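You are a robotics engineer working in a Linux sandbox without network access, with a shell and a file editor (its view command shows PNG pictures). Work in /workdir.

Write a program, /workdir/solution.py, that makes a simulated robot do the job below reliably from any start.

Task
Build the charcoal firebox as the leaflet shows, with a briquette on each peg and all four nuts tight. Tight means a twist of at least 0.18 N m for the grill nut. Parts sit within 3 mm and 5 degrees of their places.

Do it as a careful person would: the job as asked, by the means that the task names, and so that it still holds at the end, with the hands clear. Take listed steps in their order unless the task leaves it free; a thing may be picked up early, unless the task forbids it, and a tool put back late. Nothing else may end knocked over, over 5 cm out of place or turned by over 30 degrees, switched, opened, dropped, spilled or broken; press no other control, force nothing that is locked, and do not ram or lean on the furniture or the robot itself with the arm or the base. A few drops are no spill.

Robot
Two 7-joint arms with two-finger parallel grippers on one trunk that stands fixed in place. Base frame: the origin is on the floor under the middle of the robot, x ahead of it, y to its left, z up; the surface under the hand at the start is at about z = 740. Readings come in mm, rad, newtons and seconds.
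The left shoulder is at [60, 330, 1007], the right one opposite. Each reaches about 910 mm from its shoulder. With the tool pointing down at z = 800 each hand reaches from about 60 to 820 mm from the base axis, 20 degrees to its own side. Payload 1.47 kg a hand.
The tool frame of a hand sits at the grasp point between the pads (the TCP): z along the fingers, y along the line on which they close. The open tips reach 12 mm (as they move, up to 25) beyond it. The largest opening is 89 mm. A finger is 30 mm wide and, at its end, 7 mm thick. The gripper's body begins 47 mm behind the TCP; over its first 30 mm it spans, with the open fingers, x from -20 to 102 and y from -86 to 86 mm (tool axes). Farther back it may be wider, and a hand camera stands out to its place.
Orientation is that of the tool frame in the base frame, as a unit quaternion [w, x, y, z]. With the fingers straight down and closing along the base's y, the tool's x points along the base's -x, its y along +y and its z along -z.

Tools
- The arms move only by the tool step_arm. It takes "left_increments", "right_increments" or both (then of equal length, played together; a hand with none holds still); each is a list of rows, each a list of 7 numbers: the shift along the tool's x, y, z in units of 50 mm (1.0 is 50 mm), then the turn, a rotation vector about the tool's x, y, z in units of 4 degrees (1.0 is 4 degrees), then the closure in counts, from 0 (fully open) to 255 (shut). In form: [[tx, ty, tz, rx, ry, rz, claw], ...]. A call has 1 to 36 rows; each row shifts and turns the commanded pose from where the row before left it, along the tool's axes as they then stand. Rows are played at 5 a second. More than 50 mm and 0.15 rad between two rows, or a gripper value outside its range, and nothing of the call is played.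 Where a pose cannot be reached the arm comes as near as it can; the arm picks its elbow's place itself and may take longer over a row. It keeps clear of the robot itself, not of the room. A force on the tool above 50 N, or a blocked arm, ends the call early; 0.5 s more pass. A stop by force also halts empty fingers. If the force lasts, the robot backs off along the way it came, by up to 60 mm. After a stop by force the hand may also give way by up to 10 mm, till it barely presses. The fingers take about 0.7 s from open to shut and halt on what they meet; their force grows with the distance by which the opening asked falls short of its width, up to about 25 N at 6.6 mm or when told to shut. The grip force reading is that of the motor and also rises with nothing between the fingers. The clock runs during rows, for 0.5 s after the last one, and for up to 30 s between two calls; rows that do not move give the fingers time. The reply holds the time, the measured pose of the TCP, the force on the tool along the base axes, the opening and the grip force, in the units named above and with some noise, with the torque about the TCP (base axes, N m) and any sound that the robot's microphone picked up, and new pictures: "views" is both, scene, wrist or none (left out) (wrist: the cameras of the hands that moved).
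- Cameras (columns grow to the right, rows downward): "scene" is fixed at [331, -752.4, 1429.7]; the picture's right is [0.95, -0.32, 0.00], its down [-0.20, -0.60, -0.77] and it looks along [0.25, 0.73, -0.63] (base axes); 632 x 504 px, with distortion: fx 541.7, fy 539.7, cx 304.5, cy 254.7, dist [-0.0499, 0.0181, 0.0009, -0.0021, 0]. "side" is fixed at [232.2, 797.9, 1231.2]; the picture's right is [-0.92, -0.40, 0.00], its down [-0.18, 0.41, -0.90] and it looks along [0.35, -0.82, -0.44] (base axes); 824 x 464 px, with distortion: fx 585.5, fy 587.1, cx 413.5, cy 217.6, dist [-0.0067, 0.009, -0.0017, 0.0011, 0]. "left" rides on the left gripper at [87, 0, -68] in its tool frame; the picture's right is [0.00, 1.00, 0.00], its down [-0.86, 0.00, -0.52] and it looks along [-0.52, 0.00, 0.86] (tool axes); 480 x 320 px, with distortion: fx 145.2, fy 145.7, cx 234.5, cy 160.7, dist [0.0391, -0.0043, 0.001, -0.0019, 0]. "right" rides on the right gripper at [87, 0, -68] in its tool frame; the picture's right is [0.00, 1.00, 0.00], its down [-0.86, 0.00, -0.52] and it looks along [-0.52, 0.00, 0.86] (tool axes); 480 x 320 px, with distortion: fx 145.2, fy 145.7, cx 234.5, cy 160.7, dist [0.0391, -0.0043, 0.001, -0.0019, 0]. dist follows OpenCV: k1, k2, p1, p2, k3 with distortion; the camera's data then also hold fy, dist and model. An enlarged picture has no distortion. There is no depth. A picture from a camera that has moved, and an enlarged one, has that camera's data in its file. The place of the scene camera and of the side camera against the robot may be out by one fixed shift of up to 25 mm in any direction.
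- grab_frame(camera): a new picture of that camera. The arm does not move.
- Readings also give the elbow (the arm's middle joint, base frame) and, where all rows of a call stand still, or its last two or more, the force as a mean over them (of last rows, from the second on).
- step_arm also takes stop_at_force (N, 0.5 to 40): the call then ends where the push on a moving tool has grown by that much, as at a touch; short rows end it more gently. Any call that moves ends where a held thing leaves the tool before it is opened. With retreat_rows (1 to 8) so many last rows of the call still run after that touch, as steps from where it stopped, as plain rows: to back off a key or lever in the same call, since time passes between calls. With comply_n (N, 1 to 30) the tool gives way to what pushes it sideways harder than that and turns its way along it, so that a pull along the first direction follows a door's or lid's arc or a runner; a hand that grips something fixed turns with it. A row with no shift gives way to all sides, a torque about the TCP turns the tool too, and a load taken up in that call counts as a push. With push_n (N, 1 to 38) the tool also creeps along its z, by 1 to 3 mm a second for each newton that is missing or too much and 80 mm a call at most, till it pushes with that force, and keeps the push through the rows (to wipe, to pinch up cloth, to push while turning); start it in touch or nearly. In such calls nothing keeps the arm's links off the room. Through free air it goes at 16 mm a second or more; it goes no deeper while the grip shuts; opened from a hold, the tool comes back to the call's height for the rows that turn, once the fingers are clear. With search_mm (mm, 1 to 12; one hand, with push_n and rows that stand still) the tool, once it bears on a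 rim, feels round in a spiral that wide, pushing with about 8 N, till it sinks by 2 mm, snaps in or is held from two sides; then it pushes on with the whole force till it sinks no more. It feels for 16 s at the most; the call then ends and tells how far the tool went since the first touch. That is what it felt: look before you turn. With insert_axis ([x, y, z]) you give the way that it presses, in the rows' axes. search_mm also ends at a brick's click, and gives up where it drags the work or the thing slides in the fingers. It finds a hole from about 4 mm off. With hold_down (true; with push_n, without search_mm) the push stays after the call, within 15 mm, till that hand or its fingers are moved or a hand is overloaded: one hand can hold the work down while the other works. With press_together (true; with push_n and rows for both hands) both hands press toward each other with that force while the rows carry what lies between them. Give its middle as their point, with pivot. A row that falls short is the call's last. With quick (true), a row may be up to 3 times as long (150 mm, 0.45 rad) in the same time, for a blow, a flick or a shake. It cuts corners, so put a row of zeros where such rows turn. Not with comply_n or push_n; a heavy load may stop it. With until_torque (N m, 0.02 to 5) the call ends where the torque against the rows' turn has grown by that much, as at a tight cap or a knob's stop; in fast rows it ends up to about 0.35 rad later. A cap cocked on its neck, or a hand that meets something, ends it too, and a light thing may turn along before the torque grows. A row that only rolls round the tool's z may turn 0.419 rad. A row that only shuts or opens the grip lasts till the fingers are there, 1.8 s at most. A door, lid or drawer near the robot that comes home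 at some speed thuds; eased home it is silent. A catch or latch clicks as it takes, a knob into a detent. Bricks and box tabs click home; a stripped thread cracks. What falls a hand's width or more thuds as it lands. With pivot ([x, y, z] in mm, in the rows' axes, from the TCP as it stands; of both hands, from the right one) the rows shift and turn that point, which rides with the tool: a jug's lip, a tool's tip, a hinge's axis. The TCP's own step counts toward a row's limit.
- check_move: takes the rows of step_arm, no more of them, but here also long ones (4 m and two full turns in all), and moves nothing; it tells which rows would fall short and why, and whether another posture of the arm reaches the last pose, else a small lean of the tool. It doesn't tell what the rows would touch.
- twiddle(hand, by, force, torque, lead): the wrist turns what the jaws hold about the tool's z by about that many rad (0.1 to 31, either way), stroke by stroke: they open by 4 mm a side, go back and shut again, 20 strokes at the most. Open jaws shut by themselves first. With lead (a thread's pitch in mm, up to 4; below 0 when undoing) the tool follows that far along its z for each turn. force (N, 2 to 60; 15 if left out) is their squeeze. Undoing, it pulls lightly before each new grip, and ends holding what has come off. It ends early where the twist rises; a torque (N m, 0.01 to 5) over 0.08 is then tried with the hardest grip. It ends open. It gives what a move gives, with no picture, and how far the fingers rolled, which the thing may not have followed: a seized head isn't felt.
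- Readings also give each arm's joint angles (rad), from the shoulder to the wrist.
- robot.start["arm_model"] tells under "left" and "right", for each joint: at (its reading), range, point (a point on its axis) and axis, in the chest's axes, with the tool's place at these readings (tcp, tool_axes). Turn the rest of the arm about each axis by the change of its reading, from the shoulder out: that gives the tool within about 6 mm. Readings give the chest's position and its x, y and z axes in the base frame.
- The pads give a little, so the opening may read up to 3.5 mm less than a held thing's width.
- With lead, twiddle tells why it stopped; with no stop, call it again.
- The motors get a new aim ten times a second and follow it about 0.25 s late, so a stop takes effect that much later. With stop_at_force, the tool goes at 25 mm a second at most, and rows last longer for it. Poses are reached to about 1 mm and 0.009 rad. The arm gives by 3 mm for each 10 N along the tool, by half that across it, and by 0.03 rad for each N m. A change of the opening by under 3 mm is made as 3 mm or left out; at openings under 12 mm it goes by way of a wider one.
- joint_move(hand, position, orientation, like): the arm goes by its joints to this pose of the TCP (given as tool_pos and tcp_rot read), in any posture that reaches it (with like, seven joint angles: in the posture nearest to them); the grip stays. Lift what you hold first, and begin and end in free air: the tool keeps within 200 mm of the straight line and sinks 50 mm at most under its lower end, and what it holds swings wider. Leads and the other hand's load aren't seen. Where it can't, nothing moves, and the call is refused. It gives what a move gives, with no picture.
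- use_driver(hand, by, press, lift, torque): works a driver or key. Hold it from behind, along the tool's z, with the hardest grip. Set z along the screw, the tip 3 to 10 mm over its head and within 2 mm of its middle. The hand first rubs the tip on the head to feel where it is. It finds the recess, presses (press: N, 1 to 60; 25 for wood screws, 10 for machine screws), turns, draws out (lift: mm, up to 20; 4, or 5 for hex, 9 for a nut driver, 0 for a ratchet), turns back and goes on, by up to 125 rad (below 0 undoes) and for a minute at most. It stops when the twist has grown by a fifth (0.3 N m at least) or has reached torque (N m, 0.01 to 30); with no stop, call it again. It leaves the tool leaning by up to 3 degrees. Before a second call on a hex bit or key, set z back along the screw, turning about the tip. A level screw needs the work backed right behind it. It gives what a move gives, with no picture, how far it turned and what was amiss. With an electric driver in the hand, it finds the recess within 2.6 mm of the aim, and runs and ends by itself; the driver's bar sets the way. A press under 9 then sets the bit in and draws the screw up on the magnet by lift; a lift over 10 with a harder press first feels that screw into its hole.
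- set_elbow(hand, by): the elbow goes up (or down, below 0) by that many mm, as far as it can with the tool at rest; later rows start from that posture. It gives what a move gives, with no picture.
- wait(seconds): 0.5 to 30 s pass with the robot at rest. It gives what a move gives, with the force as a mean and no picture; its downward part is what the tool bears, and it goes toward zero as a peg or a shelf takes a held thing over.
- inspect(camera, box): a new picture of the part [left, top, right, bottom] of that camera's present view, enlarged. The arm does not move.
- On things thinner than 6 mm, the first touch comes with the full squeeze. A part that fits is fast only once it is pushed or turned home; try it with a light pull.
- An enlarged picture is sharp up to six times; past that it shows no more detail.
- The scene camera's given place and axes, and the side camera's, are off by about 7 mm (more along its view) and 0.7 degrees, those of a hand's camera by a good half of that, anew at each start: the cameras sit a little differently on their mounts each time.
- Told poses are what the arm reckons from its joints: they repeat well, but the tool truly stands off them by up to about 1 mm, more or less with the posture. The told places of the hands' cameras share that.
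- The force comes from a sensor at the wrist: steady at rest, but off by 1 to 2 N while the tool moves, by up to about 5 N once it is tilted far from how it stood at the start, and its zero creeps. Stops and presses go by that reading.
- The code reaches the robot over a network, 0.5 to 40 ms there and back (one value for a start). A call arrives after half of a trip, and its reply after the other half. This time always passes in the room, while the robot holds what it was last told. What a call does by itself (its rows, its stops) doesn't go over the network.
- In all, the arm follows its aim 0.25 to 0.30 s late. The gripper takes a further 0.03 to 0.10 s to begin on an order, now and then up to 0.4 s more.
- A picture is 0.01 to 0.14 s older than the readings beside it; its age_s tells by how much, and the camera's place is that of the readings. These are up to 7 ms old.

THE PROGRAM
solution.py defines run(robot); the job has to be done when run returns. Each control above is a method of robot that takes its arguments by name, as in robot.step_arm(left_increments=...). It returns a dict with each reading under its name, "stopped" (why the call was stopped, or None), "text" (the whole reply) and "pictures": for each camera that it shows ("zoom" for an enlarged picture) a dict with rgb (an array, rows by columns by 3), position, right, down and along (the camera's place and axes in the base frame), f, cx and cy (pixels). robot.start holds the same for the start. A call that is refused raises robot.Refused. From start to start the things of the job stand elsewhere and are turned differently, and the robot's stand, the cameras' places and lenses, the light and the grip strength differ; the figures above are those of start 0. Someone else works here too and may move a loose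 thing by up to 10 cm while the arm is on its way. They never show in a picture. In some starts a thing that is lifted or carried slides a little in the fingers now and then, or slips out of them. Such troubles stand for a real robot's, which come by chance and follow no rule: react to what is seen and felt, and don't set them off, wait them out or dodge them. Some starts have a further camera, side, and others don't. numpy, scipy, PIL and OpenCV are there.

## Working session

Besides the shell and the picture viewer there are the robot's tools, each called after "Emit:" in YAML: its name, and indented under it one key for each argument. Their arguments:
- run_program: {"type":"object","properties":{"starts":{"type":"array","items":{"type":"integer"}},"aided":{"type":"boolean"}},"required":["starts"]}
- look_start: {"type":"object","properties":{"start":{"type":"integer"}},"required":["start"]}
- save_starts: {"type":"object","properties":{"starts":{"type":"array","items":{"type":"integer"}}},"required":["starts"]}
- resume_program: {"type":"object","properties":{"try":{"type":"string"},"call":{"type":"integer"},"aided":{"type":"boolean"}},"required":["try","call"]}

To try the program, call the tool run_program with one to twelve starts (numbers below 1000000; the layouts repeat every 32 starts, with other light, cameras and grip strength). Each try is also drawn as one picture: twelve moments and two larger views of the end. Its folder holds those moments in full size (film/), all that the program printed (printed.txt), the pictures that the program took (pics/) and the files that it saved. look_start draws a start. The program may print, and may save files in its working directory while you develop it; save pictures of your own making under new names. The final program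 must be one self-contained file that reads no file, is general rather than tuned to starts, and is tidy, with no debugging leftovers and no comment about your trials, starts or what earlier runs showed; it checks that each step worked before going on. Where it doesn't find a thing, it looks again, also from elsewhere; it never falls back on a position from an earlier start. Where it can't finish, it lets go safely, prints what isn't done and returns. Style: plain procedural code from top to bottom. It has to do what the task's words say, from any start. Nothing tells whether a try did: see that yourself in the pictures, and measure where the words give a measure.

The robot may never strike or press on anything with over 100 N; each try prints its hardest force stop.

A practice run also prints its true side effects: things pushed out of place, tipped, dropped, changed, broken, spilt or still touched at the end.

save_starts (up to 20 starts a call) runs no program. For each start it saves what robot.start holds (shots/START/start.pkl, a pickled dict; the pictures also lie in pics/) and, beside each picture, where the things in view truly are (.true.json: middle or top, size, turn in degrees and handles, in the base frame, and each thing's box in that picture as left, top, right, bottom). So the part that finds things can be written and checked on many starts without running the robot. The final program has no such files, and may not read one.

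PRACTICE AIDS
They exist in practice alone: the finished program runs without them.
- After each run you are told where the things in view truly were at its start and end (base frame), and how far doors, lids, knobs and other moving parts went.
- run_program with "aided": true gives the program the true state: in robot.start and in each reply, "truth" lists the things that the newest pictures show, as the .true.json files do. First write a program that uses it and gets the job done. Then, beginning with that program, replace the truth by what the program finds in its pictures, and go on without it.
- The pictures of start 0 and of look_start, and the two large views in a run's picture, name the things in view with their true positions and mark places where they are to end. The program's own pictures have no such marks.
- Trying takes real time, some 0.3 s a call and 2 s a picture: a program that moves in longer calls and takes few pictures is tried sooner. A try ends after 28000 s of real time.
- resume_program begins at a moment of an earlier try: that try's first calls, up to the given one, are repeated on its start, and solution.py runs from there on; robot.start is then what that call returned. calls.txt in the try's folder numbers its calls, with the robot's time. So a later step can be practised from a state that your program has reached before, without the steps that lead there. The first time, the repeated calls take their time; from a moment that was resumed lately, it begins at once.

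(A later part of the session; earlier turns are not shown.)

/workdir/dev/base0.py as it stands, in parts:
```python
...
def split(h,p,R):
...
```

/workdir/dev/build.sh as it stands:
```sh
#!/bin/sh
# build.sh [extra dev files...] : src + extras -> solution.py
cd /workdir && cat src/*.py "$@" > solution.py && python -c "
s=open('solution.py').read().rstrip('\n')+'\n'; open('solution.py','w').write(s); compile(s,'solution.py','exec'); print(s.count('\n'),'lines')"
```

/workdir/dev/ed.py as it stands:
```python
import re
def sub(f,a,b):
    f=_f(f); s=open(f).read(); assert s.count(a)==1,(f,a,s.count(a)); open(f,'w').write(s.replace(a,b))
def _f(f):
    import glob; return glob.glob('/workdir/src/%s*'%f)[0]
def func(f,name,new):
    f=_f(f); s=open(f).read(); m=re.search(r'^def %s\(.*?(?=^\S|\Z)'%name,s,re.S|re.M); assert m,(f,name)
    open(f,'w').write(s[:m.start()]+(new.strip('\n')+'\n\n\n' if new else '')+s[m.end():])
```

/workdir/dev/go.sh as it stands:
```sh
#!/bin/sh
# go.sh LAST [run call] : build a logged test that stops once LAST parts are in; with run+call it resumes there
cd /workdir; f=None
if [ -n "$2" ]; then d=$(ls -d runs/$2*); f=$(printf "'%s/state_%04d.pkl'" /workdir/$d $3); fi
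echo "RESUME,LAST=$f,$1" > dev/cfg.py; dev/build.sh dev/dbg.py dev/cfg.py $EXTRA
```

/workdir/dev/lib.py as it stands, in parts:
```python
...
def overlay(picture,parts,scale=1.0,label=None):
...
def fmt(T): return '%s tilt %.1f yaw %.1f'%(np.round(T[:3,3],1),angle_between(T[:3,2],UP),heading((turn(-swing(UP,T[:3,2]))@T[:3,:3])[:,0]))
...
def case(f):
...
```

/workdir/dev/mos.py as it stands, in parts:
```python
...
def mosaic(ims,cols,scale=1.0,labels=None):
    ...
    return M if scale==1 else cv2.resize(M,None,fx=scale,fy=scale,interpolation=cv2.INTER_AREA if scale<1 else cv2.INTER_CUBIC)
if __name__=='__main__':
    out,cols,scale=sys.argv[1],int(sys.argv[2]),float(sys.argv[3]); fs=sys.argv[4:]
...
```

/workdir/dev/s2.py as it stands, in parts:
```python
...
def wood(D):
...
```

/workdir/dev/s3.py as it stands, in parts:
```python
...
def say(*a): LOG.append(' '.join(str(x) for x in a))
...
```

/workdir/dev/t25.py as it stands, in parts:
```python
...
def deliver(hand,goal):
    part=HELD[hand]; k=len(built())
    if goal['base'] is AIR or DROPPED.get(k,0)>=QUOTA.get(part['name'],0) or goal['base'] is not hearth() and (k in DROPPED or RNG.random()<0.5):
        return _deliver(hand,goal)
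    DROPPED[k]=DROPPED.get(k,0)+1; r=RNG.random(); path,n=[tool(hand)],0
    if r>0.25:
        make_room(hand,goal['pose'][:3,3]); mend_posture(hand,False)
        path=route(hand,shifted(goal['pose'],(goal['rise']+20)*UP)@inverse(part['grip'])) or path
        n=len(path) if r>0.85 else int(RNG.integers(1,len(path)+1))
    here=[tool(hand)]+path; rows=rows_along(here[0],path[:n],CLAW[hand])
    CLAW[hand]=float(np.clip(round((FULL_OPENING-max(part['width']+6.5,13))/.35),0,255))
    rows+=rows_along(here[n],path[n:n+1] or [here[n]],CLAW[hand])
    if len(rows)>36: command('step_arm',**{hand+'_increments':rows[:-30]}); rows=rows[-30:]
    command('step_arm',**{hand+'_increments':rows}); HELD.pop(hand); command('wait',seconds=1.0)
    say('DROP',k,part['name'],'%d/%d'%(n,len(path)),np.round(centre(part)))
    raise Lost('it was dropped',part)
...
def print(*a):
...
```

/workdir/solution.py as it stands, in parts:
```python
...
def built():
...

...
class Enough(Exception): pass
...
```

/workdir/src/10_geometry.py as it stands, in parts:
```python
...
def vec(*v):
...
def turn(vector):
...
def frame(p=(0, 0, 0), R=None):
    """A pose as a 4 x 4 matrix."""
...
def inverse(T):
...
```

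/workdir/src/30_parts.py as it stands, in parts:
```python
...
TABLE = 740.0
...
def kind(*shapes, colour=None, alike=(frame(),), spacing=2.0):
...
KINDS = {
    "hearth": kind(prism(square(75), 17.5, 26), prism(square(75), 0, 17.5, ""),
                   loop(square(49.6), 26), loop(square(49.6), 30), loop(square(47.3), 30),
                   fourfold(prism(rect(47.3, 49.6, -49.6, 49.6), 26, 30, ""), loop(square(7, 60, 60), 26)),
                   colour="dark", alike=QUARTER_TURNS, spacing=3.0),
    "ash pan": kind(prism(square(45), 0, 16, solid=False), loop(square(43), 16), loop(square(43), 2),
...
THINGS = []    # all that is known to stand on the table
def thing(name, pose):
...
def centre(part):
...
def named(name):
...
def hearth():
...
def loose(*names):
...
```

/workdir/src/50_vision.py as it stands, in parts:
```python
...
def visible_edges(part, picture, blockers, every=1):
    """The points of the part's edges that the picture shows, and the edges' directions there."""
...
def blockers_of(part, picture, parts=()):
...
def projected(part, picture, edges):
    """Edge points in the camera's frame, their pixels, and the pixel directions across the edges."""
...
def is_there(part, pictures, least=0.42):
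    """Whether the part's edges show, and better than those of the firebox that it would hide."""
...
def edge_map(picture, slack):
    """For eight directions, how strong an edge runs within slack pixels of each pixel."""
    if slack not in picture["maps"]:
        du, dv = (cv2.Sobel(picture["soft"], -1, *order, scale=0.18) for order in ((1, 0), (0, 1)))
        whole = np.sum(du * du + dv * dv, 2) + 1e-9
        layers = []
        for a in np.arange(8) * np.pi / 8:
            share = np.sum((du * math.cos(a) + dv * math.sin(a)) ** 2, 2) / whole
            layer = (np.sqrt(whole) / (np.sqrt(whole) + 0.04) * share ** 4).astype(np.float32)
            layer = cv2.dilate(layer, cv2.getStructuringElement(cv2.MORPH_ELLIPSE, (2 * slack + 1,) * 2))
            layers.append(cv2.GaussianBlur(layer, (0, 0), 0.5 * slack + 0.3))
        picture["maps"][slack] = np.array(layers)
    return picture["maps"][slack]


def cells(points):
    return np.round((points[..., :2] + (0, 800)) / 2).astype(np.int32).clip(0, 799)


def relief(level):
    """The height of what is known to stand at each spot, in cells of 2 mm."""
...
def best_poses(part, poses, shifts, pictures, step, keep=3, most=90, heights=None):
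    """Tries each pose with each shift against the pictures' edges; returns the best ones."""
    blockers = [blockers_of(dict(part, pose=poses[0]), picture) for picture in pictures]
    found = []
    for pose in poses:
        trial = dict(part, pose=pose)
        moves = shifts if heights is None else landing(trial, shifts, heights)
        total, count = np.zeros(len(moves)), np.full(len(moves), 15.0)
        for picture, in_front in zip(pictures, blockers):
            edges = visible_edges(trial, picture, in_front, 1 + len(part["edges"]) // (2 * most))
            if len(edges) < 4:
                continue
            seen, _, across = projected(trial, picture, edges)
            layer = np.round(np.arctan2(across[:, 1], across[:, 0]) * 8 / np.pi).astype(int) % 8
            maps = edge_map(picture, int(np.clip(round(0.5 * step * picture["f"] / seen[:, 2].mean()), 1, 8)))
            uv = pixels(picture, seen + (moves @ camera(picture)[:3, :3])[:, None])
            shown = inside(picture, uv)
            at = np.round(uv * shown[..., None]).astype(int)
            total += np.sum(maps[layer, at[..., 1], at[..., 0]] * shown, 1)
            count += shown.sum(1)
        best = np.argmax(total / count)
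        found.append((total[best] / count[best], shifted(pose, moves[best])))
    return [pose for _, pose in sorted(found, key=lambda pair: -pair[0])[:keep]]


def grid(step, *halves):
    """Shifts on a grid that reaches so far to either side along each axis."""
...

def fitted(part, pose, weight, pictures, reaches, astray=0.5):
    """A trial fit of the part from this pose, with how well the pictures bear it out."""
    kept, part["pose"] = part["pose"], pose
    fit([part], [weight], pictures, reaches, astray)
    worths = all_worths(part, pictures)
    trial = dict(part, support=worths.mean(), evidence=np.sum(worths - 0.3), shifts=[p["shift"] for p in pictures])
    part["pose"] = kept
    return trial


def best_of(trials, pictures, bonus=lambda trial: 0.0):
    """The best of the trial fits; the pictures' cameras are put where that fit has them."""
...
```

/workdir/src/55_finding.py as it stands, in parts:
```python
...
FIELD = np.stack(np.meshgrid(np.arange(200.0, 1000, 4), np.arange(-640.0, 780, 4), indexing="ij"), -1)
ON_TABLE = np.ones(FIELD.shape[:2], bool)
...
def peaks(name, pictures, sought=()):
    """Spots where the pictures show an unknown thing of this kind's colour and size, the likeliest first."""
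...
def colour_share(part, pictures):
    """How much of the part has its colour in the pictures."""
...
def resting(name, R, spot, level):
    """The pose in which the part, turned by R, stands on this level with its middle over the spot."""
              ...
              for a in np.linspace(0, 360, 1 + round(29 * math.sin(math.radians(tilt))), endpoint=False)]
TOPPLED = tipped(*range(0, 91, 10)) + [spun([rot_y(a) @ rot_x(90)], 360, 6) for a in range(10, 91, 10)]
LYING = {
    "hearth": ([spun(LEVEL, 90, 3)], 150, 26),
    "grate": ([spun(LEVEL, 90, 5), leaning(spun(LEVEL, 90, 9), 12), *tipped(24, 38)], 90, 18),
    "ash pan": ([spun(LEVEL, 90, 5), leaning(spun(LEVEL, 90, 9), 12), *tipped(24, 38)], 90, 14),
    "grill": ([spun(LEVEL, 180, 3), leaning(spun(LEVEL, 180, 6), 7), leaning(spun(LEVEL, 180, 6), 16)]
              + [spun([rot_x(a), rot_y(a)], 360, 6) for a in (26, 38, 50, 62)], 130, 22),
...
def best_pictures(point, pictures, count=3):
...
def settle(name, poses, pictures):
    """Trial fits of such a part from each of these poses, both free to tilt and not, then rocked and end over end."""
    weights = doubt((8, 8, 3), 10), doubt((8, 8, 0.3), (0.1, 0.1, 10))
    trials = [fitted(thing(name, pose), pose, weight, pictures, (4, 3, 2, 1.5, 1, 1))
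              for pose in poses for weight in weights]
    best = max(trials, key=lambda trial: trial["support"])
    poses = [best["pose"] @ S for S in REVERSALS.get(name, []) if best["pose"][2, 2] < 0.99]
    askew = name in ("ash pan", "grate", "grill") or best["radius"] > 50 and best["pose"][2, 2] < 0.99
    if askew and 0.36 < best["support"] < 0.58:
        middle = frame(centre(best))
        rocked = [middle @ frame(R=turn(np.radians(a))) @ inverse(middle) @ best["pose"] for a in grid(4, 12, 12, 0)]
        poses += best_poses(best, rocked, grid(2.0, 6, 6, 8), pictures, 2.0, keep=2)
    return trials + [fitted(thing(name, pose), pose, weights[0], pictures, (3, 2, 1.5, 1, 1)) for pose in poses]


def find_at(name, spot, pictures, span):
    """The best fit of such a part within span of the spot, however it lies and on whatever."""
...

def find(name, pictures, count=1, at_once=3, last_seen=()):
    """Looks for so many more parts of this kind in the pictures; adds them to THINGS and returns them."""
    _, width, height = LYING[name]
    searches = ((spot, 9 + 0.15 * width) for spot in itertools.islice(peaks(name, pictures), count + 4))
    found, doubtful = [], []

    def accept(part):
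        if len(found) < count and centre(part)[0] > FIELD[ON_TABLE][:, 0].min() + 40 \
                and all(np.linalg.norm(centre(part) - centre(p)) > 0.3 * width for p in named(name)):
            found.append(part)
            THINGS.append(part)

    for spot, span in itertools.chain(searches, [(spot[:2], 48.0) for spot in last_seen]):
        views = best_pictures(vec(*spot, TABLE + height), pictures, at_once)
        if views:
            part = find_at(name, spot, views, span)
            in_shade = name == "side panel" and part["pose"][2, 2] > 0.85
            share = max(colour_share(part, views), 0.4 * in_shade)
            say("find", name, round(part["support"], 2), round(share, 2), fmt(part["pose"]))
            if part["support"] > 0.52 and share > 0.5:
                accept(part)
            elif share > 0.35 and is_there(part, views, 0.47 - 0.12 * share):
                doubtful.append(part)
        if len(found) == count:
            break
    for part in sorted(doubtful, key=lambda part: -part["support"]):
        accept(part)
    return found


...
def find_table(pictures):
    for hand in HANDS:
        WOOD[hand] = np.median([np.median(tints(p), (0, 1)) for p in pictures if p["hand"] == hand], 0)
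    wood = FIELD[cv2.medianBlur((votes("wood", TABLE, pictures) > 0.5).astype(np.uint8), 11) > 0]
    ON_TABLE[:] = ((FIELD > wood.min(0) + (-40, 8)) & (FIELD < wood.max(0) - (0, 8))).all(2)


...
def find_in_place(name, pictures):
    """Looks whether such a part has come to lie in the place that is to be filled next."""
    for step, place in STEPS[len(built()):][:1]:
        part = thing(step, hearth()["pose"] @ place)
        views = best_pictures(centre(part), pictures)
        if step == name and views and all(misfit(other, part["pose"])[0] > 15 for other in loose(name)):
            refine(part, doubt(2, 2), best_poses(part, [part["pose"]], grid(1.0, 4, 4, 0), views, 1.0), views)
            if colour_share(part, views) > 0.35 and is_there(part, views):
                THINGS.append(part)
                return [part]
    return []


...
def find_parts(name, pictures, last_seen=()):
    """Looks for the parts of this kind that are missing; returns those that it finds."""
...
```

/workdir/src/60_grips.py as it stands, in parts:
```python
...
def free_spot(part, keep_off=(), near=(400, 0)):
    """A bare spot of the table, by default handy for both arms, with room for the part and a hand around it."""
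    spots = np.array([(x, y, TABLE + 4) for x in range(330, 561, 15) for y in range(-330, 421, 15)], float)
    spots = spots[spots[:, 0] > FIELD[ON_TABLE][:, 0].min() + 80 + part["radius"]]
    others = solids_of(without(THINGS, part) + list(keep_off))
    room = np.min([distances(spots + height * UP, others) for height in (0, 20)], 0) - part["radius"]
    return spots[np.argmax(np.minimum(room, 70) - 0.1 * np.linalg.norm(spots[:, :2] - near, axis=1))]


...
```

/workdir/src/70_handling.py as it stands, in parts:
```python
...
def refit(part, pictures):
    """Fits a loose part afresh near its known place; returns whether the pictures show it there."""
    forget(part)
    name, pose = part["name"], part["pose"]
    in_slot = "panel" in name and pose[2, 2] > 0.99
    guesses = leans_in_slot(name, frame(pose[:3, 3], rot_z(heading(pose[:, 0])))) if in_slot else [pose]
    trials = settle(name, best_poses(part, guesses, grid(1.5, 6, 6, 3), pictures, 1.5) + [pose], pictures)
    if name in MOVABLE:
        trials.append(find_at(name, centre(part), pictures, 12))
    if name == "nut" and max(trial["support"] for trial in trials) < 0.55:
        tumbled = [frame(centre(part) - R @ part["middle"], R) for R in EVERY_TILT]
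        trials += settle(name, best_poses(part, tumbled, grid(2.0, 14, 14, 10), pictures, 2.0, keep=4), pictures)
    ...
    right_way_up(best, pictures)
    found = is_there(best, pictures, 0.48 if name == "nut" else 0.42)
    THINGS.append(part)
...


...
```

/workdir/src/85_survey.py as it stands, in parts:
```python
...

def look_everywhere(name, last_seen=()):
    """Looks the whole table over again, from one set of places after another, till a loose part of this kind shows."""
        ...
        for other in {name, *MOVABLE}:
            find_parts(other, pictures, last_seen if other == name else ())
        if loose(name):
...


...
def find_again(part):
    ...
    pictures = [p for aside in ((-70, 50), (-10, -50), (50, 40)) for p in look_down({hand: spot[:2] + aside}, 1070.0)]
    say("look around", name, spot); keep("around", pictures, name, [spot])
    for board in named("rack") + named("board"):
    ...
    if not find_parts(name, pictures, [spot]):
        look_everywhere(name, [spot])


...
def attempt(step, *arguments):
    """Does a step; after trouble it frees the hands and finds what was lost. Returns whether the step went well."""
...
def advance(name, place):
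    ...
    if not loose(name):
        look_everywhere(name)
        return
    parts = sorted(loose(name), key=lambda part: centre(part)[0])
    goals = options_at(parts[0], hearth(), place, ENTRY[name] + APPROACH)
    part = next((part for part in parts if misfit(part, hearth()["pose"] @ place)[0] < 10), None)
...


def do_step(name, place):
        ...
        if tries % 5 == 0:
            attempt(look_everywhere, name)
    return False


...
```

View /workdir/pics/a.png

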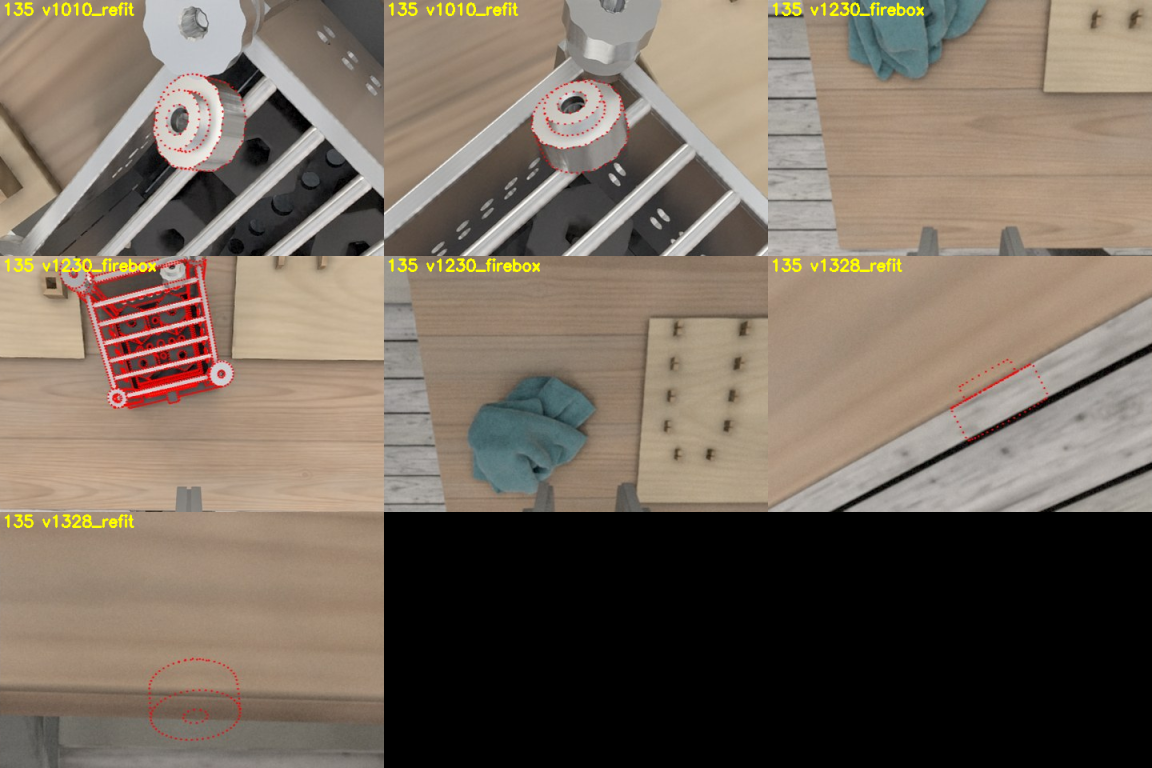

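```bash
cd /workdir/dev && cat > t_edge.py <<'E'
from lib import *
import collections
r=[]
for d in sorted(glob.glob('/workdir/runs/04[25]_*')+glob.glob('/workdir/runs/05[57]_*')):
    f=sorted(glob.glob(d+'/state_*.pkl'))
    if f: case(f[0]); r.append((FIELD[ON_TABLE][:,0].min()+40))
print(collections.Counter(r))
E
python t_edge.py
cat > t_pan.py <<'E'
from lib import *
import lib, multiprocessing as mp, subprocess
LOG=[]
lib.say=lambda *a: LOG.append(a)
def cases(pattern):
    out=[]
    for f in sorted(glob.glob('/workdir/runs/0[345]*/log.txt')):
        last=None
        for l in open(f):
            if 'DROP' in l or 'slipped' in l or 'dropped' in l: last=l
            if 'look around' in l and pattern in l and last:
                out.append('%s/case_%04d_around.pkl'%(f[:-8],int(l.split()[0]))); last=None
    return [f for f in out if glob.glob(f)]
def one(f):
    try: pictures,name,spots=case(f)
    except Exception as e: return f,None,str(e)
    LOG.clear(); t=time.time(); found=find_parts(name,pictures,spots); t=time.time()-t
    views=best_pictures(centre(found[0]) if found else spots[0],pictures,1) or pictures
    tag=f.split('runs/')[1].replace('_start',' ').replace('/case_',' ')[:-11]
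    im=overlay(views[0],found,0.6,tag+(' %.2f'%found[0]['support'] if found else ''))
    return f,im,'%s %s %.0fs %s'%(tag,name,t,[(round(float(p['support']),2),fmt(p['pose'])) for p in found] or [a[2:4] for a in LOG if a[0]=='find'])
if __name__=='__main__':
    C=cases(sys.argv[1])
    if len(sys.argv)>2: C=[C[int(k)] for k in sys.argv[2:]]
    with mp.Pool(2) as P: R=P.map(one,C,1)
    for k,r in enumerate(R): print(k,r[2])
    cv2.imwrite('/workdir/pics/a.png',mosaic([r[1] for r in R if r[1] is not None],5))
E
time python t_pan.py panel 2>&1 | cut -c1-170
```

```text
Counter({np.float64(264.0): 24, np.float64(268.0): 8, np.float64(272.0): 7, np.float64(276.0): 1})
0 035 112 0471 side panel 10s [(0.8, '[709.7 184.4 756.9] tilt 77.1 yaw -100.5')]
1 038 96 0052 side panel 8s [(0.78, '[393.4 110.5 741.7] tilt 90.0 yaw -88.4')]
2 038 97 0053 front panel 9s [(0.69, '[457.3 107.3 746.4] tilt 90.0 yaw -41.7')]
3 038 97 0170 side panel 37s [(0.68, '[490.7 692.3 741.8] tilt 24.5 yaw 90.4')]
4 038 98 0056 side panel 8s [(0.8, '[404.   29.9 741.5] tilt 90.0 yaw -102.3')]
5 038 99 0054 side panel 8s [(0.78, '[374.4 -57.4 741.8] tilt 90.0 yaw -127.2')]
6 041 100 0052 front panel 11s [(0.59, '[660.4 247.9 765.2] tilt 90.0 yaw -88.1')]
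7 041 100 0140 front panel 10s [(0.58, '[620.5 234.9 764.7] tilt 86.5 yaw -91.5')]
8 041 100 0268 side panel 11s [(0.72, '[633.1 241.  757.2] tilt 79.9 yaw 85.1')]
9 041 101 0053 front panel 11s [(0.6, '[609.  321.7 767.8] tilt 90.0 yaw -101.7')]
10 041 101 0175 side panel 27s [(0.63, '[637.4 367.6 750.6] tilt 13.0 yaw -91.3')]
11 041 96 0052 front panel 58s [(0.41, '[617.6 313.7 763.7] tilt 10.0 yaw 89.9')]
12 041 96 0076 front panel 79s [(0.52, '[587.4 314.4 753.9] tilt 71.3 yaw 89.0')]
13 041 97 0056 front panel 12s [(0.65, '[637.8 417.9 769.1] tilt 89.8 yaw -78.2')]
14 041 97 0127 front panel 11s [(0.67, '[613.1 399.5 767.9] tilt 88.8 yaw -95.9')]
15 041 97 0188 front panel 11s [(0.66, '[625.  406.7 770.1] tilt 90.0 yaw -89.9')]
16 041 98 0057 front panel 11s [(0.64, '[613.9 373.6 767.9] tilt 89.9 yaw -79.7')]
17 041 98 0248 front panel 11s [(0.66, '[599.5 380.7 776.9] tilt 107.4 yaw -91.4')]
18 041 98 0396 front panel 12s [(0.63, '[629.4 367.7 766.3] tilt 83.7 yaw -86.5')]
19 041 99 0051 front panel 12s [(0.69, '[618.6 413.  767.6] tilt 89.0 yaw -82.4')]
20 041 99 0075 front panel 11s [(0.7, '[554.9 391.9 762.9] tilt 91.2 yaw -92.5')]
21 041 99 0129 front panel 22s [(0.6, '[636.2 405.2 748.2] tilt 6.1 yaw -89.8')]
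22 042 122 0469 side panel 11s [(0.8, '[749.2 452.7 765.2] tilt 90.0 yaw -93.6')]
23 042 130 0471 side panel 11s [(0.82, '[636.6 263.3 765.3] tilt 90.0 yaw 12.4')]
24 057 134 0437 side panel 33s [(np.float64(0.43), np.float64(0.0))]
25 057 134 0471 side panel 41s [(0.75, '[669.5 243.9 768. ] tilt 89.8 yaw 4.7')]
26 057 134 1232 side panel 9s [(0.73, '[650.4  92.7 746.8] tilt 87.3 yaw 131.5')]
27 057 134 1274 side panel 8s [(0.79, '[ 372.5 -117.5  742.3] tilt 89.7 yaw -163.0')]
28 057 138 0450 side panel 28s [(0.71, '[607.6  37.1 822. ] tilt 90.0 yaw -110.4')]
29 057 138 0524 side panel 32s [(np.float64(0.4), np.float64(0.31))]
30 057 142 0463 side panel 0s [(0.58, '[723.  255.  747.6] tilt 1.8 yaw -89.8')]
31 057 142 0485 side panel 0s [(0.53, '[722.8 255.5 747.5] tilt 2.8 yaw -89.9')]
32 057 142 0545 side panel 32s [(np.float64(0.43), np.float64(0.4))]
33 057 142 0713 side panel 30s [(0.48, '[566.  -98.5 820.5] tilt 89.6 yaw 179.7')]
real	5m20.443s
user	10m14.980s
sys	0m15.211s
```

```bash
cd /workdir/dev && cat > t_roam.py <<'E'
from lib import *
import lib, multiprocessing as mp
lib.say=lambda *a: None
C=['041_start96/case_0052_around*','041_start96/case_0076_around*','057_start134/case_0437_around*','057_start138/case_0450_around*','057_start138/case_0524_around*','057_start142/case_0545_around*','057_start142/case_0713_around*','057_start142/case_0568_around*','057_start138/case_0547_around*']
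def roam(part, poses, pictures):
    middle = frame(part["middle"])
    for step,keep in ((5.0,12), (4.0,8), (3.0,6), (2.0,3)):
        turns = [middle @ frame(R=turn(1.3 * a / part["radius"])) @ inverse(middle) for a in grid(step, step, step, step)]
        poses = best_poses(part,[best_poses(part, [pose @ T for T in turns], grid(step, *[2 * step] * 3), pictures, step, 1)[0] for pose in poses],np.zeros((1,3)),pictures,step,keep)
    return poses
def one(f):
    pictures,name,spots=case(f); spot=spots[0][:2]; t=time.time()
    views=best_pictures(vec(*spot,765),pictures,3); heights=relief(TABLE)
    poses=[resting(name,R,spot,heights[tuple(cells(spot))]) for R in Rotation.random(int(sys.argv[1]),0).as_matrix()]
    part=thing(name,poses[0])
    best=best_poses(part,poses,grid(6.0,72,72,0),views,7.0,keep=24,heights=heights); t1=time.time()-t
    best=roam(part,best,views)
    p=best_of(settle(name,best,views),views)
    return [overlay(v,[p],0.5,'%s %.2f'%(f[:22],p['support'])) for v in (views+views)[:2]],'%s %.2f %s %.0f %.0f'%(f[:22],p['support'],fmt(p['pose']),t1,time.time()-t)
if __name__=='__main__':
    with mp.Pool(2) as P: R=P.map(one,C,1)
    for r in R: print(r[1])
    cv2.imwrite('/workdir/pics/a.png',mosaic([i for r in R for i in r[0]],6))
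E
time python t_roam.py 2000
```

```text
041_start96/case_0052_ 0.54 [625.3 314.4 748.3] tilt 3.5 yaw -90.0 34 39
041_start96/case_0076_ 0.58 [587.2 314.3 761.4] tilt 80.2 yaw -89.9 35 43
057_start134/case_0437 0.51 [597.4  72.3 765.4] tilt 0.3 yaw -79.9 30 37
057_start138/case_0450 0.71 [607.6  37.  821.8] tilt 89.9 yaw -110.5 30 35
057_start138/case_0524 0.44 [607.   45.8 846.9] tilt 45.9 yaw 71.5 30 36
057_start142/case_0545 0.50 [601.  -28.2 840.7] tilt 29.0 yaw -100.4 31 36
057_start142/case_0713 0.67 [516.9 -81.6 855.2] tilt 167.7 yaw 165.8 29 34
057_start142/case_0568 0.59 [229.7 760.8 751.1] tilt 28.3 yaw 91.4 29 33
057_start138/case_0547 0.50 [527.2 855.4 774.4] tilt 48.8 yaw -88.4 30 34
real	3m1.064s
user	5m17.418s
sys	0m8.828s
```

View /workdir/pics/a.png

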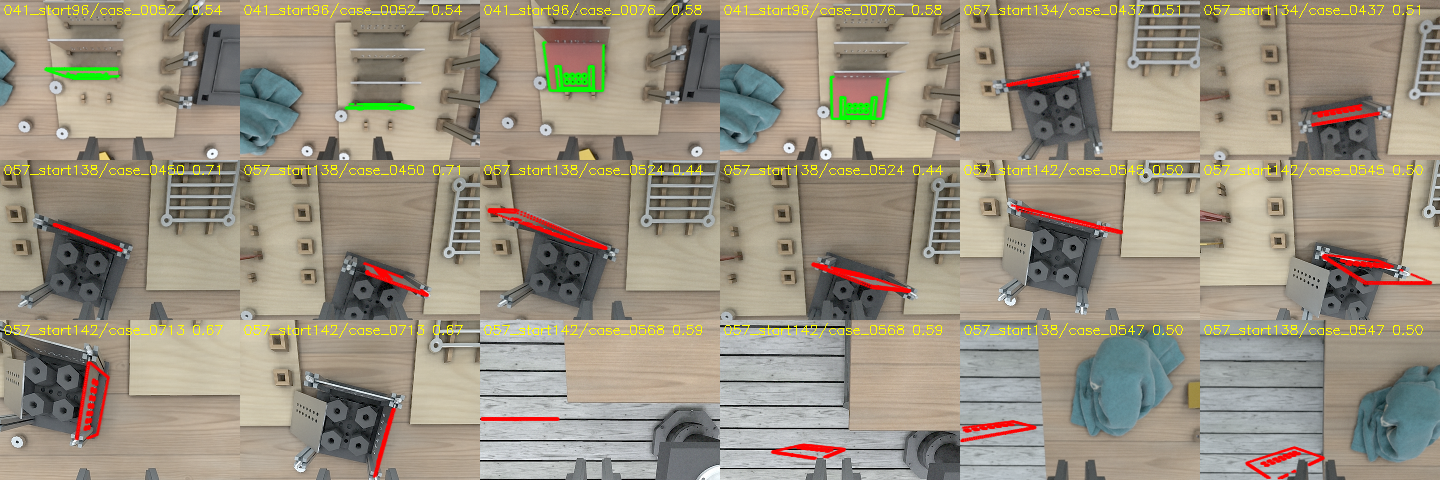

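```bash
cd /workdir && cp -r src src_057 && python - <<'E'
import sys; sys.path.insert(0,'dev')
from ed import *
sub('50','''        for a in np.arange(8) * np.pi / 8:
            share = np.sum((du * math.cos(a) + dv * math.sin(a)) ** 2, 2) / whole
            layer = (np.sqrt(whole) / (np.sqrt(whole) + 0.04) * share ** 4).astype(np.float32)
''','''        for a, known in zip(np.arange(8) * np.pi / 8, picture.get("known", np.zeros(8))):
            share = np.sum((du * math.cos(a) + dv * math.sin(a)) ** 2, 2) / whole
            layer = (np.sqrt(whole) / (np.sqrt(whole) + 0.04) * share ** 4 * (1 - 0.7 * known)).astype(np.float32)
''')
sub('50','''def cells(points):''','''def layer_of(across):
    return np.round(np.arctan2(across[:, 1], across[:, 0]) * 8 / np.pi).astype(int) % 8


def unexplained(picture):
    """The picture, with the edges of known things toned down in its edge maps."""
    known = np.zeros((8, *picture["rgb"].shape[:2]), np.uint8)
    for part in THINGS:
        _, uv, across = projected(part, picture, visible_edges(part, picture, blockers_of(part, picture)))
        for beside in (-1, 0, 1):
            known[((layer_of(across) + beside) % 8, *np.round(uv[:, ::-1]).astype(int).T)] = 1
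    return dict(picture, maps={}, known=[cv2.dilate(layer, np.ones((5, 5))) for layer in known])


def cells(points):''')
sub('50','''            layer = np.round(np.arctan2(across[:, 1], across[:, 0]) * 8 / np.pi).astype(int) % 8
            maps =''','''            maps =''')
sub('50','maps[layer, at','maps[layer_of(across), at')
sub('50','''def fitted(part,''','''def roam(part, poses, pictures):
    """Lets each pose wander by ever smaller turns and shifts; returns the three that come to fit best."""
    middle = frame(part["middle"])
    for step, keep in zip(np.linspace(max(2.0, part["radius"] / 14), 2.0, 4), (12, 8, 6, 3)):
        rocks = [middle @ frame(R=turn(1.3 * step * a / part["radius"])) @ inverse(middle) for a in grid(1, 1, 1, 1)]
        poses = [best_poses(part, [pose @ T for T in rocks], step * grid(1, 2, 2, 2), pictures, step, keep=1)[0]
                 for pose in poses]
        poses = best_poses(part, poses, np.zeros((1, 3)), pictures, step, keep)
    return poses


def fitted(part,''')
sub('55','''def find(name, pictures,''','''def find_tumbled(name, spot, pictures):
    """The best fit of such a part that has fallen on whatever stands around the spot, in any turn at all."""
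    heights, step, bare = relief(TABLE), max(3.0, KINDS[name]["radius"] / 12), [unexplained(p) for p in pictures]
    poses = [resting(name, R, spot, heights[tuple(cells(spot))]) for R in ANY_WAY[::min(8, len(KINDS[name]["alike"]))]]
    part = thing(name, poses[0])
    poses = best_poses(part, poses, grid(step, 72, 72, 0), bare, 1.15 * step, keep=24, heights=heights)
    return best_of(settle(name, roam(part, poses, bare), pictures), pictures)


def find(name, pictures,''')
sub('55','''TOPPLED =''','''ANY_WAY = Rotation.random(2000, 0).as_matrix()
TOPPLED =''')
E
cd dev && cat > t_roam.py <<'E'
from lib import *
import lib, multiprocessing as mp
lib.say=lambda *a: None
def cases():
    out=[]
    for f in sorted(glob.glob('/workdir/runs/05[0257]*/log.txt')):
        last=None; L=[l for l in open(f) if 'DROP' in l or 'look around' in l or 'look everywhere' in l or ' plan ' in l or 'PRINT Looking again, as the' in l or ' seat ' in l]
        for a,b,c in zip(L,L[1:],L[2:]):
            if 'DROP' in a and 'look around' in b and ('look everywhere' in c or 'PRINT' in c): out.append('%s/case_%04d_around*'%(f[14:-8],int(b.split()[0])))
    return out
C=cases()
def one(f):
    pictures,name,spots=case(f); spot=spots[0][:2]; t=time.time()
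    views=best_pictures(vec(*spot,765),pictures,3)
    p=find_tumbled(name,spot,views); t=time.time()-t
    q=find_at(name,spot,views,48.)
    return overlay(views[0],[p],0.5,'%s %s %.2f'%(f[:3]+f[9:12]+f[17:22],name[:5],p['support'])),'%s %s %.2f (%.2f, %.0f mm) col %.2f %s %s %.0fs'%(f[:22],name,p['support'],q['support'],np.linalg.norm(centre(p)-centre(q)),colour_share(p,views),is_there(p,views),fmt(p['pose']),t)
if __name__=='__main__':
    if len(sys.argv)>1: C=[c for c in C if any(a in c for a in sys.argv[1:])]
    print(len(C))
    with mp.Pool(2) as P: R=P.map(one,C,1)
    for r in R: print(r[1])
    cv2.imwrite('/workdir/pics/a.png',mosaic([r[0] for r in R],6))
E
time timeout 570 python t_roam.py 055_ 057_ 2>&1 | cut -c1-150
```

```text
18
multiprocessing.pool.RemoteTraceback: 
"""
Traceback (most recent call last):
  File "/workdir/dev/t_roam.py", line 13, in one
    pictures,name,spots=case(f); spot=spots[0][:2]; t=time.time()
                        ~~~~^^^
  File "/workdir/dev/lib.py", line 50, in case
    D=_U(open(glob.glob(f if f[0] in './' else '/workdir/runs/'+f)[0],'rb')).load(); ON_TABLE[:]=D.get('ON_TABLE',True); THINGS[:]=D['THINGS']; HELD.c
              ~~~~~~~~~~~~~~~~~~~~~~~~~~~~~~~~~~~~~~~~~~~~~~~~~~~~^^^
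IndexError: list index out of range
"""

The above exception was the direct cause of the following exception:

Traceback (most recent call last):
  File "/workdir/dev/t_roam.py", line 21, in <module>
    with mp.Pool(2) as P: R=P.map(one,C,1)
                            ~~~~~^^^^^^^^^
IndexError: list index out of range
real	4m18.635s
user	7m46.442s
sys	0m9.327s
```

View /workdir/pics/a.png

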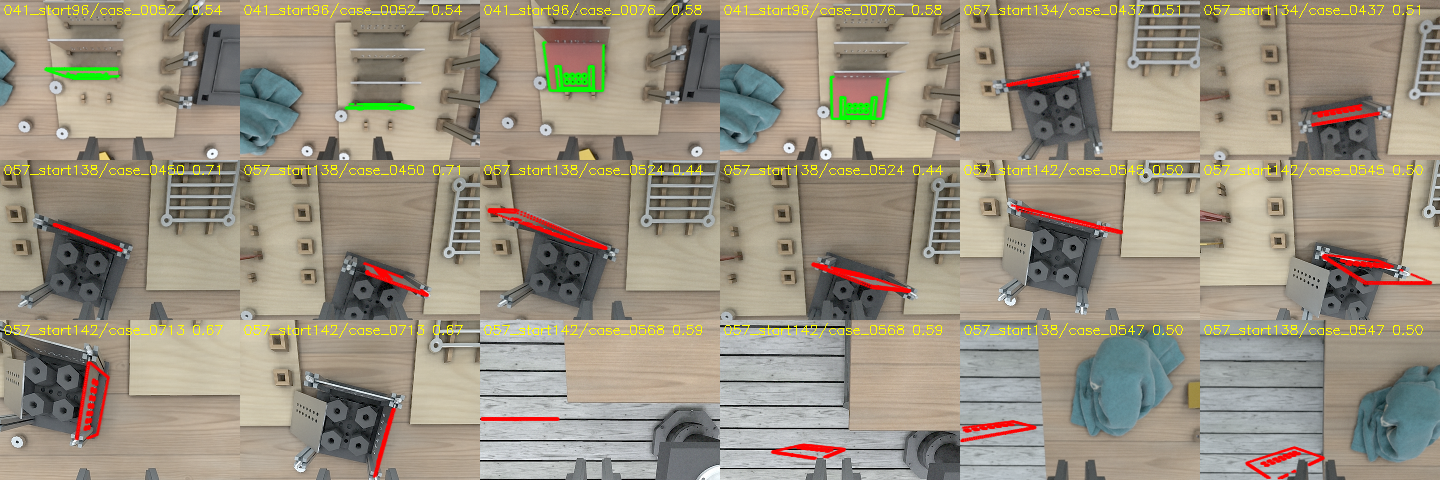

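```bash
cd /workdir/dev && sed -i "s#^C=cases()#C=[c for c in cases() if glob.glob('/workdir/runs/'+c)]#" t_roam.py && time timeout 570 python t_roam.py 055_ 057_ 2>&1 | cut -c1-150
```

```text
9
057_start134/case_0437 side panel 0.49 (0.43, 60 mm) col 0.35 True [606.5  58.4 764.3] tilt 12.9 yaw 99.6 27s
057_start134/case_1274 side panel 0.41 (0.50, 35 mm) col 0.00 False [552.3 -22.4 842.2] tilt 142.4 yaw 122.4 23s
057_start135/case_0627 slide 0.62 (0.48, 16 mm) col 0.97 True [646.6 271.7 760.1] tilt 82.3 yaw -120.8 81s
057_start135/case_0711 slide 0.73 (0.75, 1 mm) col 0.99 True [607.8 208.4 767.9] tilt 93.2 yaw 142.6 82s
057_start135/case_1171 nut 0.69 (0.68, 0 mm) col 0.96 True [ 503.2 -122.8  866.7] tilt 1.6 yaw 80.2 15s
057_start136/case_0619 post 0.58 (0.38, 107 mm) col 0.05 True [651.6 101.8 976.4] tilt 149.6 yaw -145.1 10s
057_start138/case_0524 side panel 0.58 (0.37, 72 mm) col 0.15 True [605.5  42.  840.5] tilt 46.3 yaw -107.9 20s
057_start142/case_0545 side panel 0.71 (0.52, 151 mm) col 0.12 True [589.3  43.5 788.7] tilt 90.1 yaw -58.7 21s
057_start142/case_0713 side panel 0.53 (0.48, 21 mm) col 0.22 True [510.6 -80.1 764.5] tilt 1.4 yaw 166.9 21s
real	4m12.241s
user	7m33.196s
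sys	0m11.060s
```

View /workdir/pics/a.png

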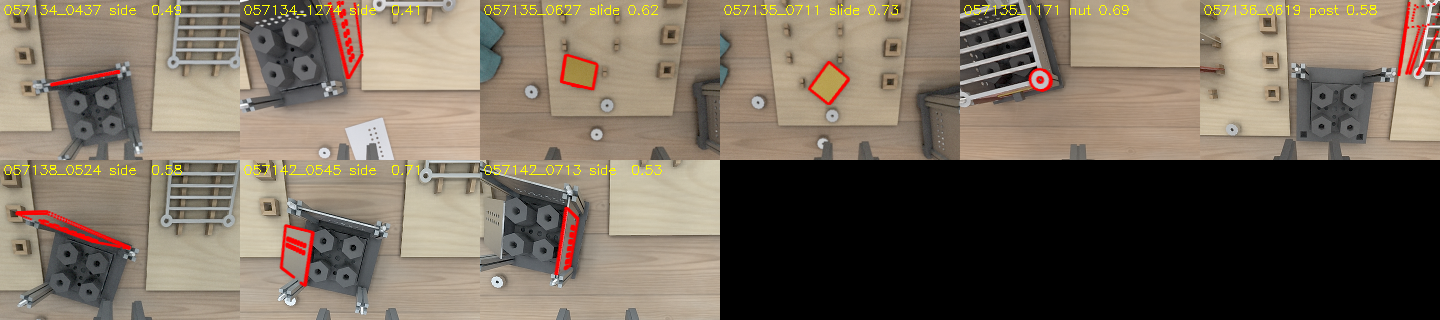

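```bash
cd /workdir && python - <<'E'
import sys; sys.path.insert(0,'dev')
from ed import *
func('55','find_tumbled','''def find_tumbled(name, spot, pictures, span):
    """The best fit of such a part that has fallen on whatever stands within span of the spot, in any turn at all."""
    heights, step, bare = relief(TABLE), 2.5 + KINDS[name]["radius"] / 20, [unexplained(p) for p in pictures]
    poses = [resting(name, R, spot, heights[tuple(cells(spot))]) for R in ANY_WAY[::min(8, len(KINDS[name]["alike"]))]]
    part = thing(name, poses[0])
    poses = best_poses(part, poses, grid(step, span, span, 0), bare, 1.15 * step, keep=24, heights=heights)
    return best_of(settle(name, roam(part, poses, bare), pictures), pictures)


def is_apart(part):
    """Whether the part is over the table, and not in the same spot as another of its kind."""
    table, least = FIELD[ON_TABLE], max(13.0, 0.3 * LYING[part["name"]][1])
    return np.allclose(centre(part)[:2], centre(part)[:2].clip(table.min(0) - 8, table.max(0) + 8)) \\
        and all(np.linalg.norm(centre(part) - centre(other)) > least for other in named(part["name"]))
''')
func('55','find','''def find(name, pictures, count=1, at_once=3, last_seen=()):
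    """Looks for so many more parts of this kind in the pictures; adds them to THINGS and returns them."""
    _, width, height = LYING[name]
    by_colour = ((find_at, spot, 9 + 0.15 * width) for spot in itertools.islice(peaks(name, pictures), count + 4))
    around = [(search, spot[:2], span) for spot in last_seen for search, span in ((find_at, 48), (find_tumbled, 74))]
    found, doubtful = [], []

    def accept(part):
        if len(found) < count and is_apart(part):
            found.append(part)
            THINGS.append(part)

    for search, spot, span in itertools.chain(by_colour, around):
        views = best_pictures(vec(*spot, TABLE + height), pictures, at_once)
        if views:
            part = search(name, spot, views, span)
            mirroring = name == "side panel" and abs(part["pose"][2, 1]) < 0.9
            share = max(colour_share(part, views), 0.4 * mirroring)
            say("find", name, round(part["support"], 2), round(share, 2), fmt(part["pose"]))
            if part["support"] > 0.52 and share > 0.5:
                accept(part)
            elif share > 0.35 and is_there(part, views, 0.47 - 0.12 * share):
                doubtful.append(part)
        if len(found) == count:
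            break
    for part in sorted(doubtful, key=lambda part: -part["support"]):
        accept(part)
    return found
''')
sub('55','(FIELD > wood.min(0) + (-40, 8)) & (FIELD < wood.max(0) - (0, 8))','(FIELD > wood.min(0) + (4, 16)) & (FIELD < wood.max(0) - (0, 16))')
sub('55','''            if colour_share(part, views) > 0.35 and is_there(part, views):''','''            if (name == "side panel" or colour_share(part, views) > 0.35) and is_there(part, views):''')
sub('55','''        middle = frame(centre(best))
        rocked = [middle @ frame(R=turn(np.radians(a))) @ inverse(middle) @ best["pose"] for a in grid(4, 12, 12, 0)]
        poses += best_poses(best, rocked, grid(2.0, 6, 6, 8), pictures, 2.0, keep=2)
''','''        poses += roam(best, [best["pose"]], pictures)
''')
s=open('src/60_grips.py').read(); assert s.count('FIELD[ON_TABLE][:, 0].min() + 80')==2; open('src/60_grips.py','w').write(s.replace('FIELD[ON_TABLE][:, 0].min() + 80','FIELD[ON_TABLE][:, 0].min() + 36'))
sub('70','''    found = is_there(best, pictures, 0.48 if name == "nut" else 0.42)''','''    found = is_there(best, pictures, 0.48 if name == "nut" else 0.42) and is_apart(best)''')
sub('85','''def look_everywhere(name, last_seen=()):''','''def look_everywhere(name, last_seen):''')
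sub('85','''find_parts(other, pictures, last_seen if other == name else ())''','''find_parts(other, pictures, [last_seen] if other == name else [])''')
sub('85','look_everywhere(name, [spot])','look_everywhere(name, spot)')
sub('85','''        look_everywhere(name)
        return
    parts = sorted(loose(name), key=lambda part: centre(part)[0])
''','''        look_everywhere(name, centre(hearth()))
        return
    fallen_in = [part for part in loose(name) if np.linalg.norm((centre(part) - centre(hearth()))[:2]) < 95]
    parts = fallen_in or sorted(loose(name), key=lambda part: centre(part)[0])
''')
sub('85','attempt(look_everywhere, name)','attempt(look_everywhere, name, centre(hearth()))')
E
grep -n "ON_TABLE" src/*.py | cut -c1-160; cat dev/s3.py | head -40
```

```text
src/55_finding.py:4:ON_TABLE = np.ones(FIELD.shape[:2], bool)
src/55_finding.py:51:    return coloured / (shown + 0.02) * ON_TABLE
src/55_finding.py:163:    table, least = FIELD[ON_TABLE], max(13.0, 0.3 * LYING[part["name"]][1])
src/55_finding.py:209:    ON_TABLE[:] = ((FIELD > wood.min(0) + (4, 16)) & (FIELD < wood.max(0) - (0, 16))).all(2)
src/60_grips.py:172:    spots = spots[spots[:, 0] > FIELD[ON_TABLE][:, 0].min() + 36 + part["radius"]]
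src/60_grips.py:279:        if min(room) > at_first - 2 and (centre(part) + shift)[0] > FIELD[ON_TABLE][:, 0].min() + 36 + part["radius"]:
from lib import *
import lib,re
LOG=[]
def say(*a): LOG.append(' '.join(str(x) for x in a))
lib.say=say
def detect(D):
    S=D['survey']; ON_TABLE[:]=True; LOG.clear()
    for p in S+D['cal']: p['shift']=np.zeros(3)
    t=time.time(); find_table(S); find_clutter(S); h=find('hearth',S,1,1)[0]; T=[time.time()-t]
    h['pose']=facing_robot(h)
    fit([h],[ON_LEVEL],D['cal'],(16,12,8,6,4,2.5,1.5,1),mounts=True)
    fit([h],[ON_LEVEL],D['cal']+S,(3,2,1.5,1,1),mounts=True)
    t=time.time(); find_rack(S)
    for n in ('post','front panel','side panel'): find_in_slots(n,S,0.3)
    find_board(S); big=named('hearth')+named('rack')+named('board')
    fit(big,[ON_LEVEL]*len(big),D['cal']+S,(3,2,1.5,1,1),mounts=True); T.append(time.time()-t)
    for n in MOVABLE:
        t=time.time(); find_parts(n,S); T.append(time.time()-t)
    return T
if __name__=='__main__':
  ims=[]
  sel=sys.argv[1:]
  for f in surveys():
    D=load(f)
    if sel and D['start'] not in sel: continue
    T=detect(D); out=[]
    for t in D['truth']:
        c=[p for p in named(t['name'])]
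        if not c: out.append('MISSING '+t['name']); continue
        p=min(c,key=lambda p:np.linalg.norm(centre(p)-t['centre'])); e=np.linalg.norm(centre(p)-t['centre']); ti=angle_between(p['pose'][:3,2],UP)
        if t['name']=='briquette': ti=min(ti,180-ti)
        if e>3 or abs(ti-t['tilt'])>4: out.append('%s err %.1f tilt %.0f/%d'%(t['name'],e,ti,t['tilt']))
    print(D['start'],np.round(T,1),out,'nuts',[(int(centre(p)[2]),int(angle_between(p['pose'][:3,2],UP))) for p in named('nut')])
    sh=free_pull(); L=list(LOG); b=best_hook(sh) if sh is not None else None
    print('    hearth',fmt(hearth()['pose']),'pull',sh,b and (b[0],fmt(b[1]@frame(R=DOWN))),[round(corners(l)[:,0].min()) for l in named('leaflet')])
    print('    ',[l.split()[2] for l in L if l.startswith('near slide')],'panel/post',min(float(re.search(r' (0\.\d+) ',l)[1]) for l in L if l.startswith(('near post','near side','near front'))))
    if sel: ims+=[overlay(p,THINGS) for p in D['survey']]; print('\n'.join(L))
  if ims: show(ims,4)
```

```bash
cd /workdir/dev && (python s3.py 2>&1 | grep -v "^    " | cut -c1-200)
```

```text
64 [ 0.8 15.8  1.7  1.7  1.8  2.3  2.8] [] nuts [(746, 1), (754, 2), (746, 0), (754, 0)]
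65 [ 2.1 16.2 10.2  9.2  1.7  2.1  2.8] [] nuts [(748, 11), (747, 0), (754, 0), (747, 0)]
68 [ 0.6 16.2  1.7  1.6  1.7  2.6  2.9] [] nuts [(747, 0), (747, 0), (746, 0), (754, 0)]
71 [ 2.  16.2 11.   2.   1.5  2.9  3.5] [] nuts [(746, 0), (754, 0), (747, 2), (747, 2)]
73 [ 0.6 17.2  2.3  1.7  1.5  2.8  2.8] [] nuts [(746, 1), (746, 1), (746, 0), (752, 90)]
75 [ 0.6 17.   1.8  1.7  2.   2.3  1.9] [] nuts [(748, 20), (746, 0), (754, 0), (747, 15)]
77 [ 2.1 16.6  1.8  1.6  1.8  2.8  2.4] [] nuts [(747, 0), (747, 0), (747, 0), (746, 0)]
78 [ 0.6 15.6  1.7  1.4  1.4  0.1  3.1] [] nuts [(747, 0), (747, 0), (747, 1), (746, 0)]
80 [ 1.8 16.1  2.3  2.3  1.7  1.9  3.4] [] nuts [(747, 0), (746, 0), (754, 0), (746, 0)]
85 [ 0.7 16.3  2.9  9.8  2.   2.8  2.5] [] nuts [(747, 0), (747, 2), (747, 0), (747, 0)]
86 [ 2.  16.7  2.5  2.8  1.9  1.1  2.8] [] nuts [(746, 0), (749, 21), (754, 2), (752, 46)]
91 [ 0.7 16.1  1.7  1.7  1.3  2.7  3. ] ['ash pan err 3.3 tilt 0/0'] nuts [(746, 0), (748, 15), (747, 0), (755, 2)]
```

```bash
cd /workdir/dev && time python t_pan.py panel 3 10 11 12 21 24 25 28 29 32 33 2>&1 | cut -c1-170
```

```text
0 038 97 0170 side panel 63s [(0.68, '[490.7 692.3 741.8] tilt 24.5 yaw 90.4')]
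1 041 101 0175 side panel 49s [(0.63, '[637.5 367.7 750.2] tilt 13.1 yaw -91.3')]
2 041 96 0052 front panel 91s [(0.54, '[625.3 314.4 748.4] tilt 3.5 yaw -90.1')]
3 041 96 0076 front panel 79s [(0.52, '[587.4 314.4 753.9] tilt 71.3 yaw 89.0')]
4 041 99 0129 front panel 22s [(0.6, '[636.2 405.2 748.3] tilt 6.1 yaw -89.8')]
5 057 134 0437 side panel 1s [(0.51, '[597.5  72.6 765.7] tilt 0.4 yaw 100.1')]
6 057 134 0471 side panel 11s [(0.46, '[597.7  73.  766.1] tilt 0.1 yaw 100.2'), (0.75, '[669.5 243.9 768. ] tilt 89.8 yaw 4.7')]
7 057 138 0450 side panel 0s [(0.43, '[595.3   4.6 765.9] tilt 1.1 yaw 70.8')]
8 057 138 0524 side panel 0s [(0.3, '[593.1   6.1 766.8] tilt 0.9 yaw 71.9')]
9 057 142 0545 side panel 51s [(0.71, '[589.3  43.5 788.6] tilt 90.1 yaw -58.7')]
10 057 142 0713 side panel 48s [(0.71, '[522.9 -82.9 766.4] tilt 0.1 yaw -13.1')]
real	3m30.825s
user	6m50.319s
sys	0m3.422s
```

```bash
cd /workdir && python - <<'E'
import sys; sys.path.insert(0,'dev')
from ed import *
sub('55','''            if (name == "side panel" or colour_share(part, views) > 0.35) and is_there(part, views):''','''            mirroring = name == "side panel" and part["support"] > 0.45
            if (mirroring or colour_share(part, views) > 0.35) and is_there(part, views):''')
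E
cat > dev/t25a.py <<'E'
SEED=1
GROUPS=[({'side panel':1,'front panel':1,'slide':2},15)]
E
sed -i 's/if r>0.25:/if r>0.08:/; s/n=len(path) if r>0.85/n=len(path) if r>0.92/' dev/t25.py
cat >> dev/t25.py <<'E'
_adv25=advance; TRIES={}
def advance(name,place):
    k=len(built()); TRIES[k]=TRIES.get(k,0)+1
    if TRIES[k]>(10 if name=='slide' else 8): raise Enough()
    return _adv25(name,place)
E
python dev/strip.py; cp solution.py pics/solution_pre058.py; EXTRA="dev/t25a.py dev/t25.py" dev/go.sh 99
```

```text
unused top-level: []
2515 lines; over 120: []
2678 lines
```

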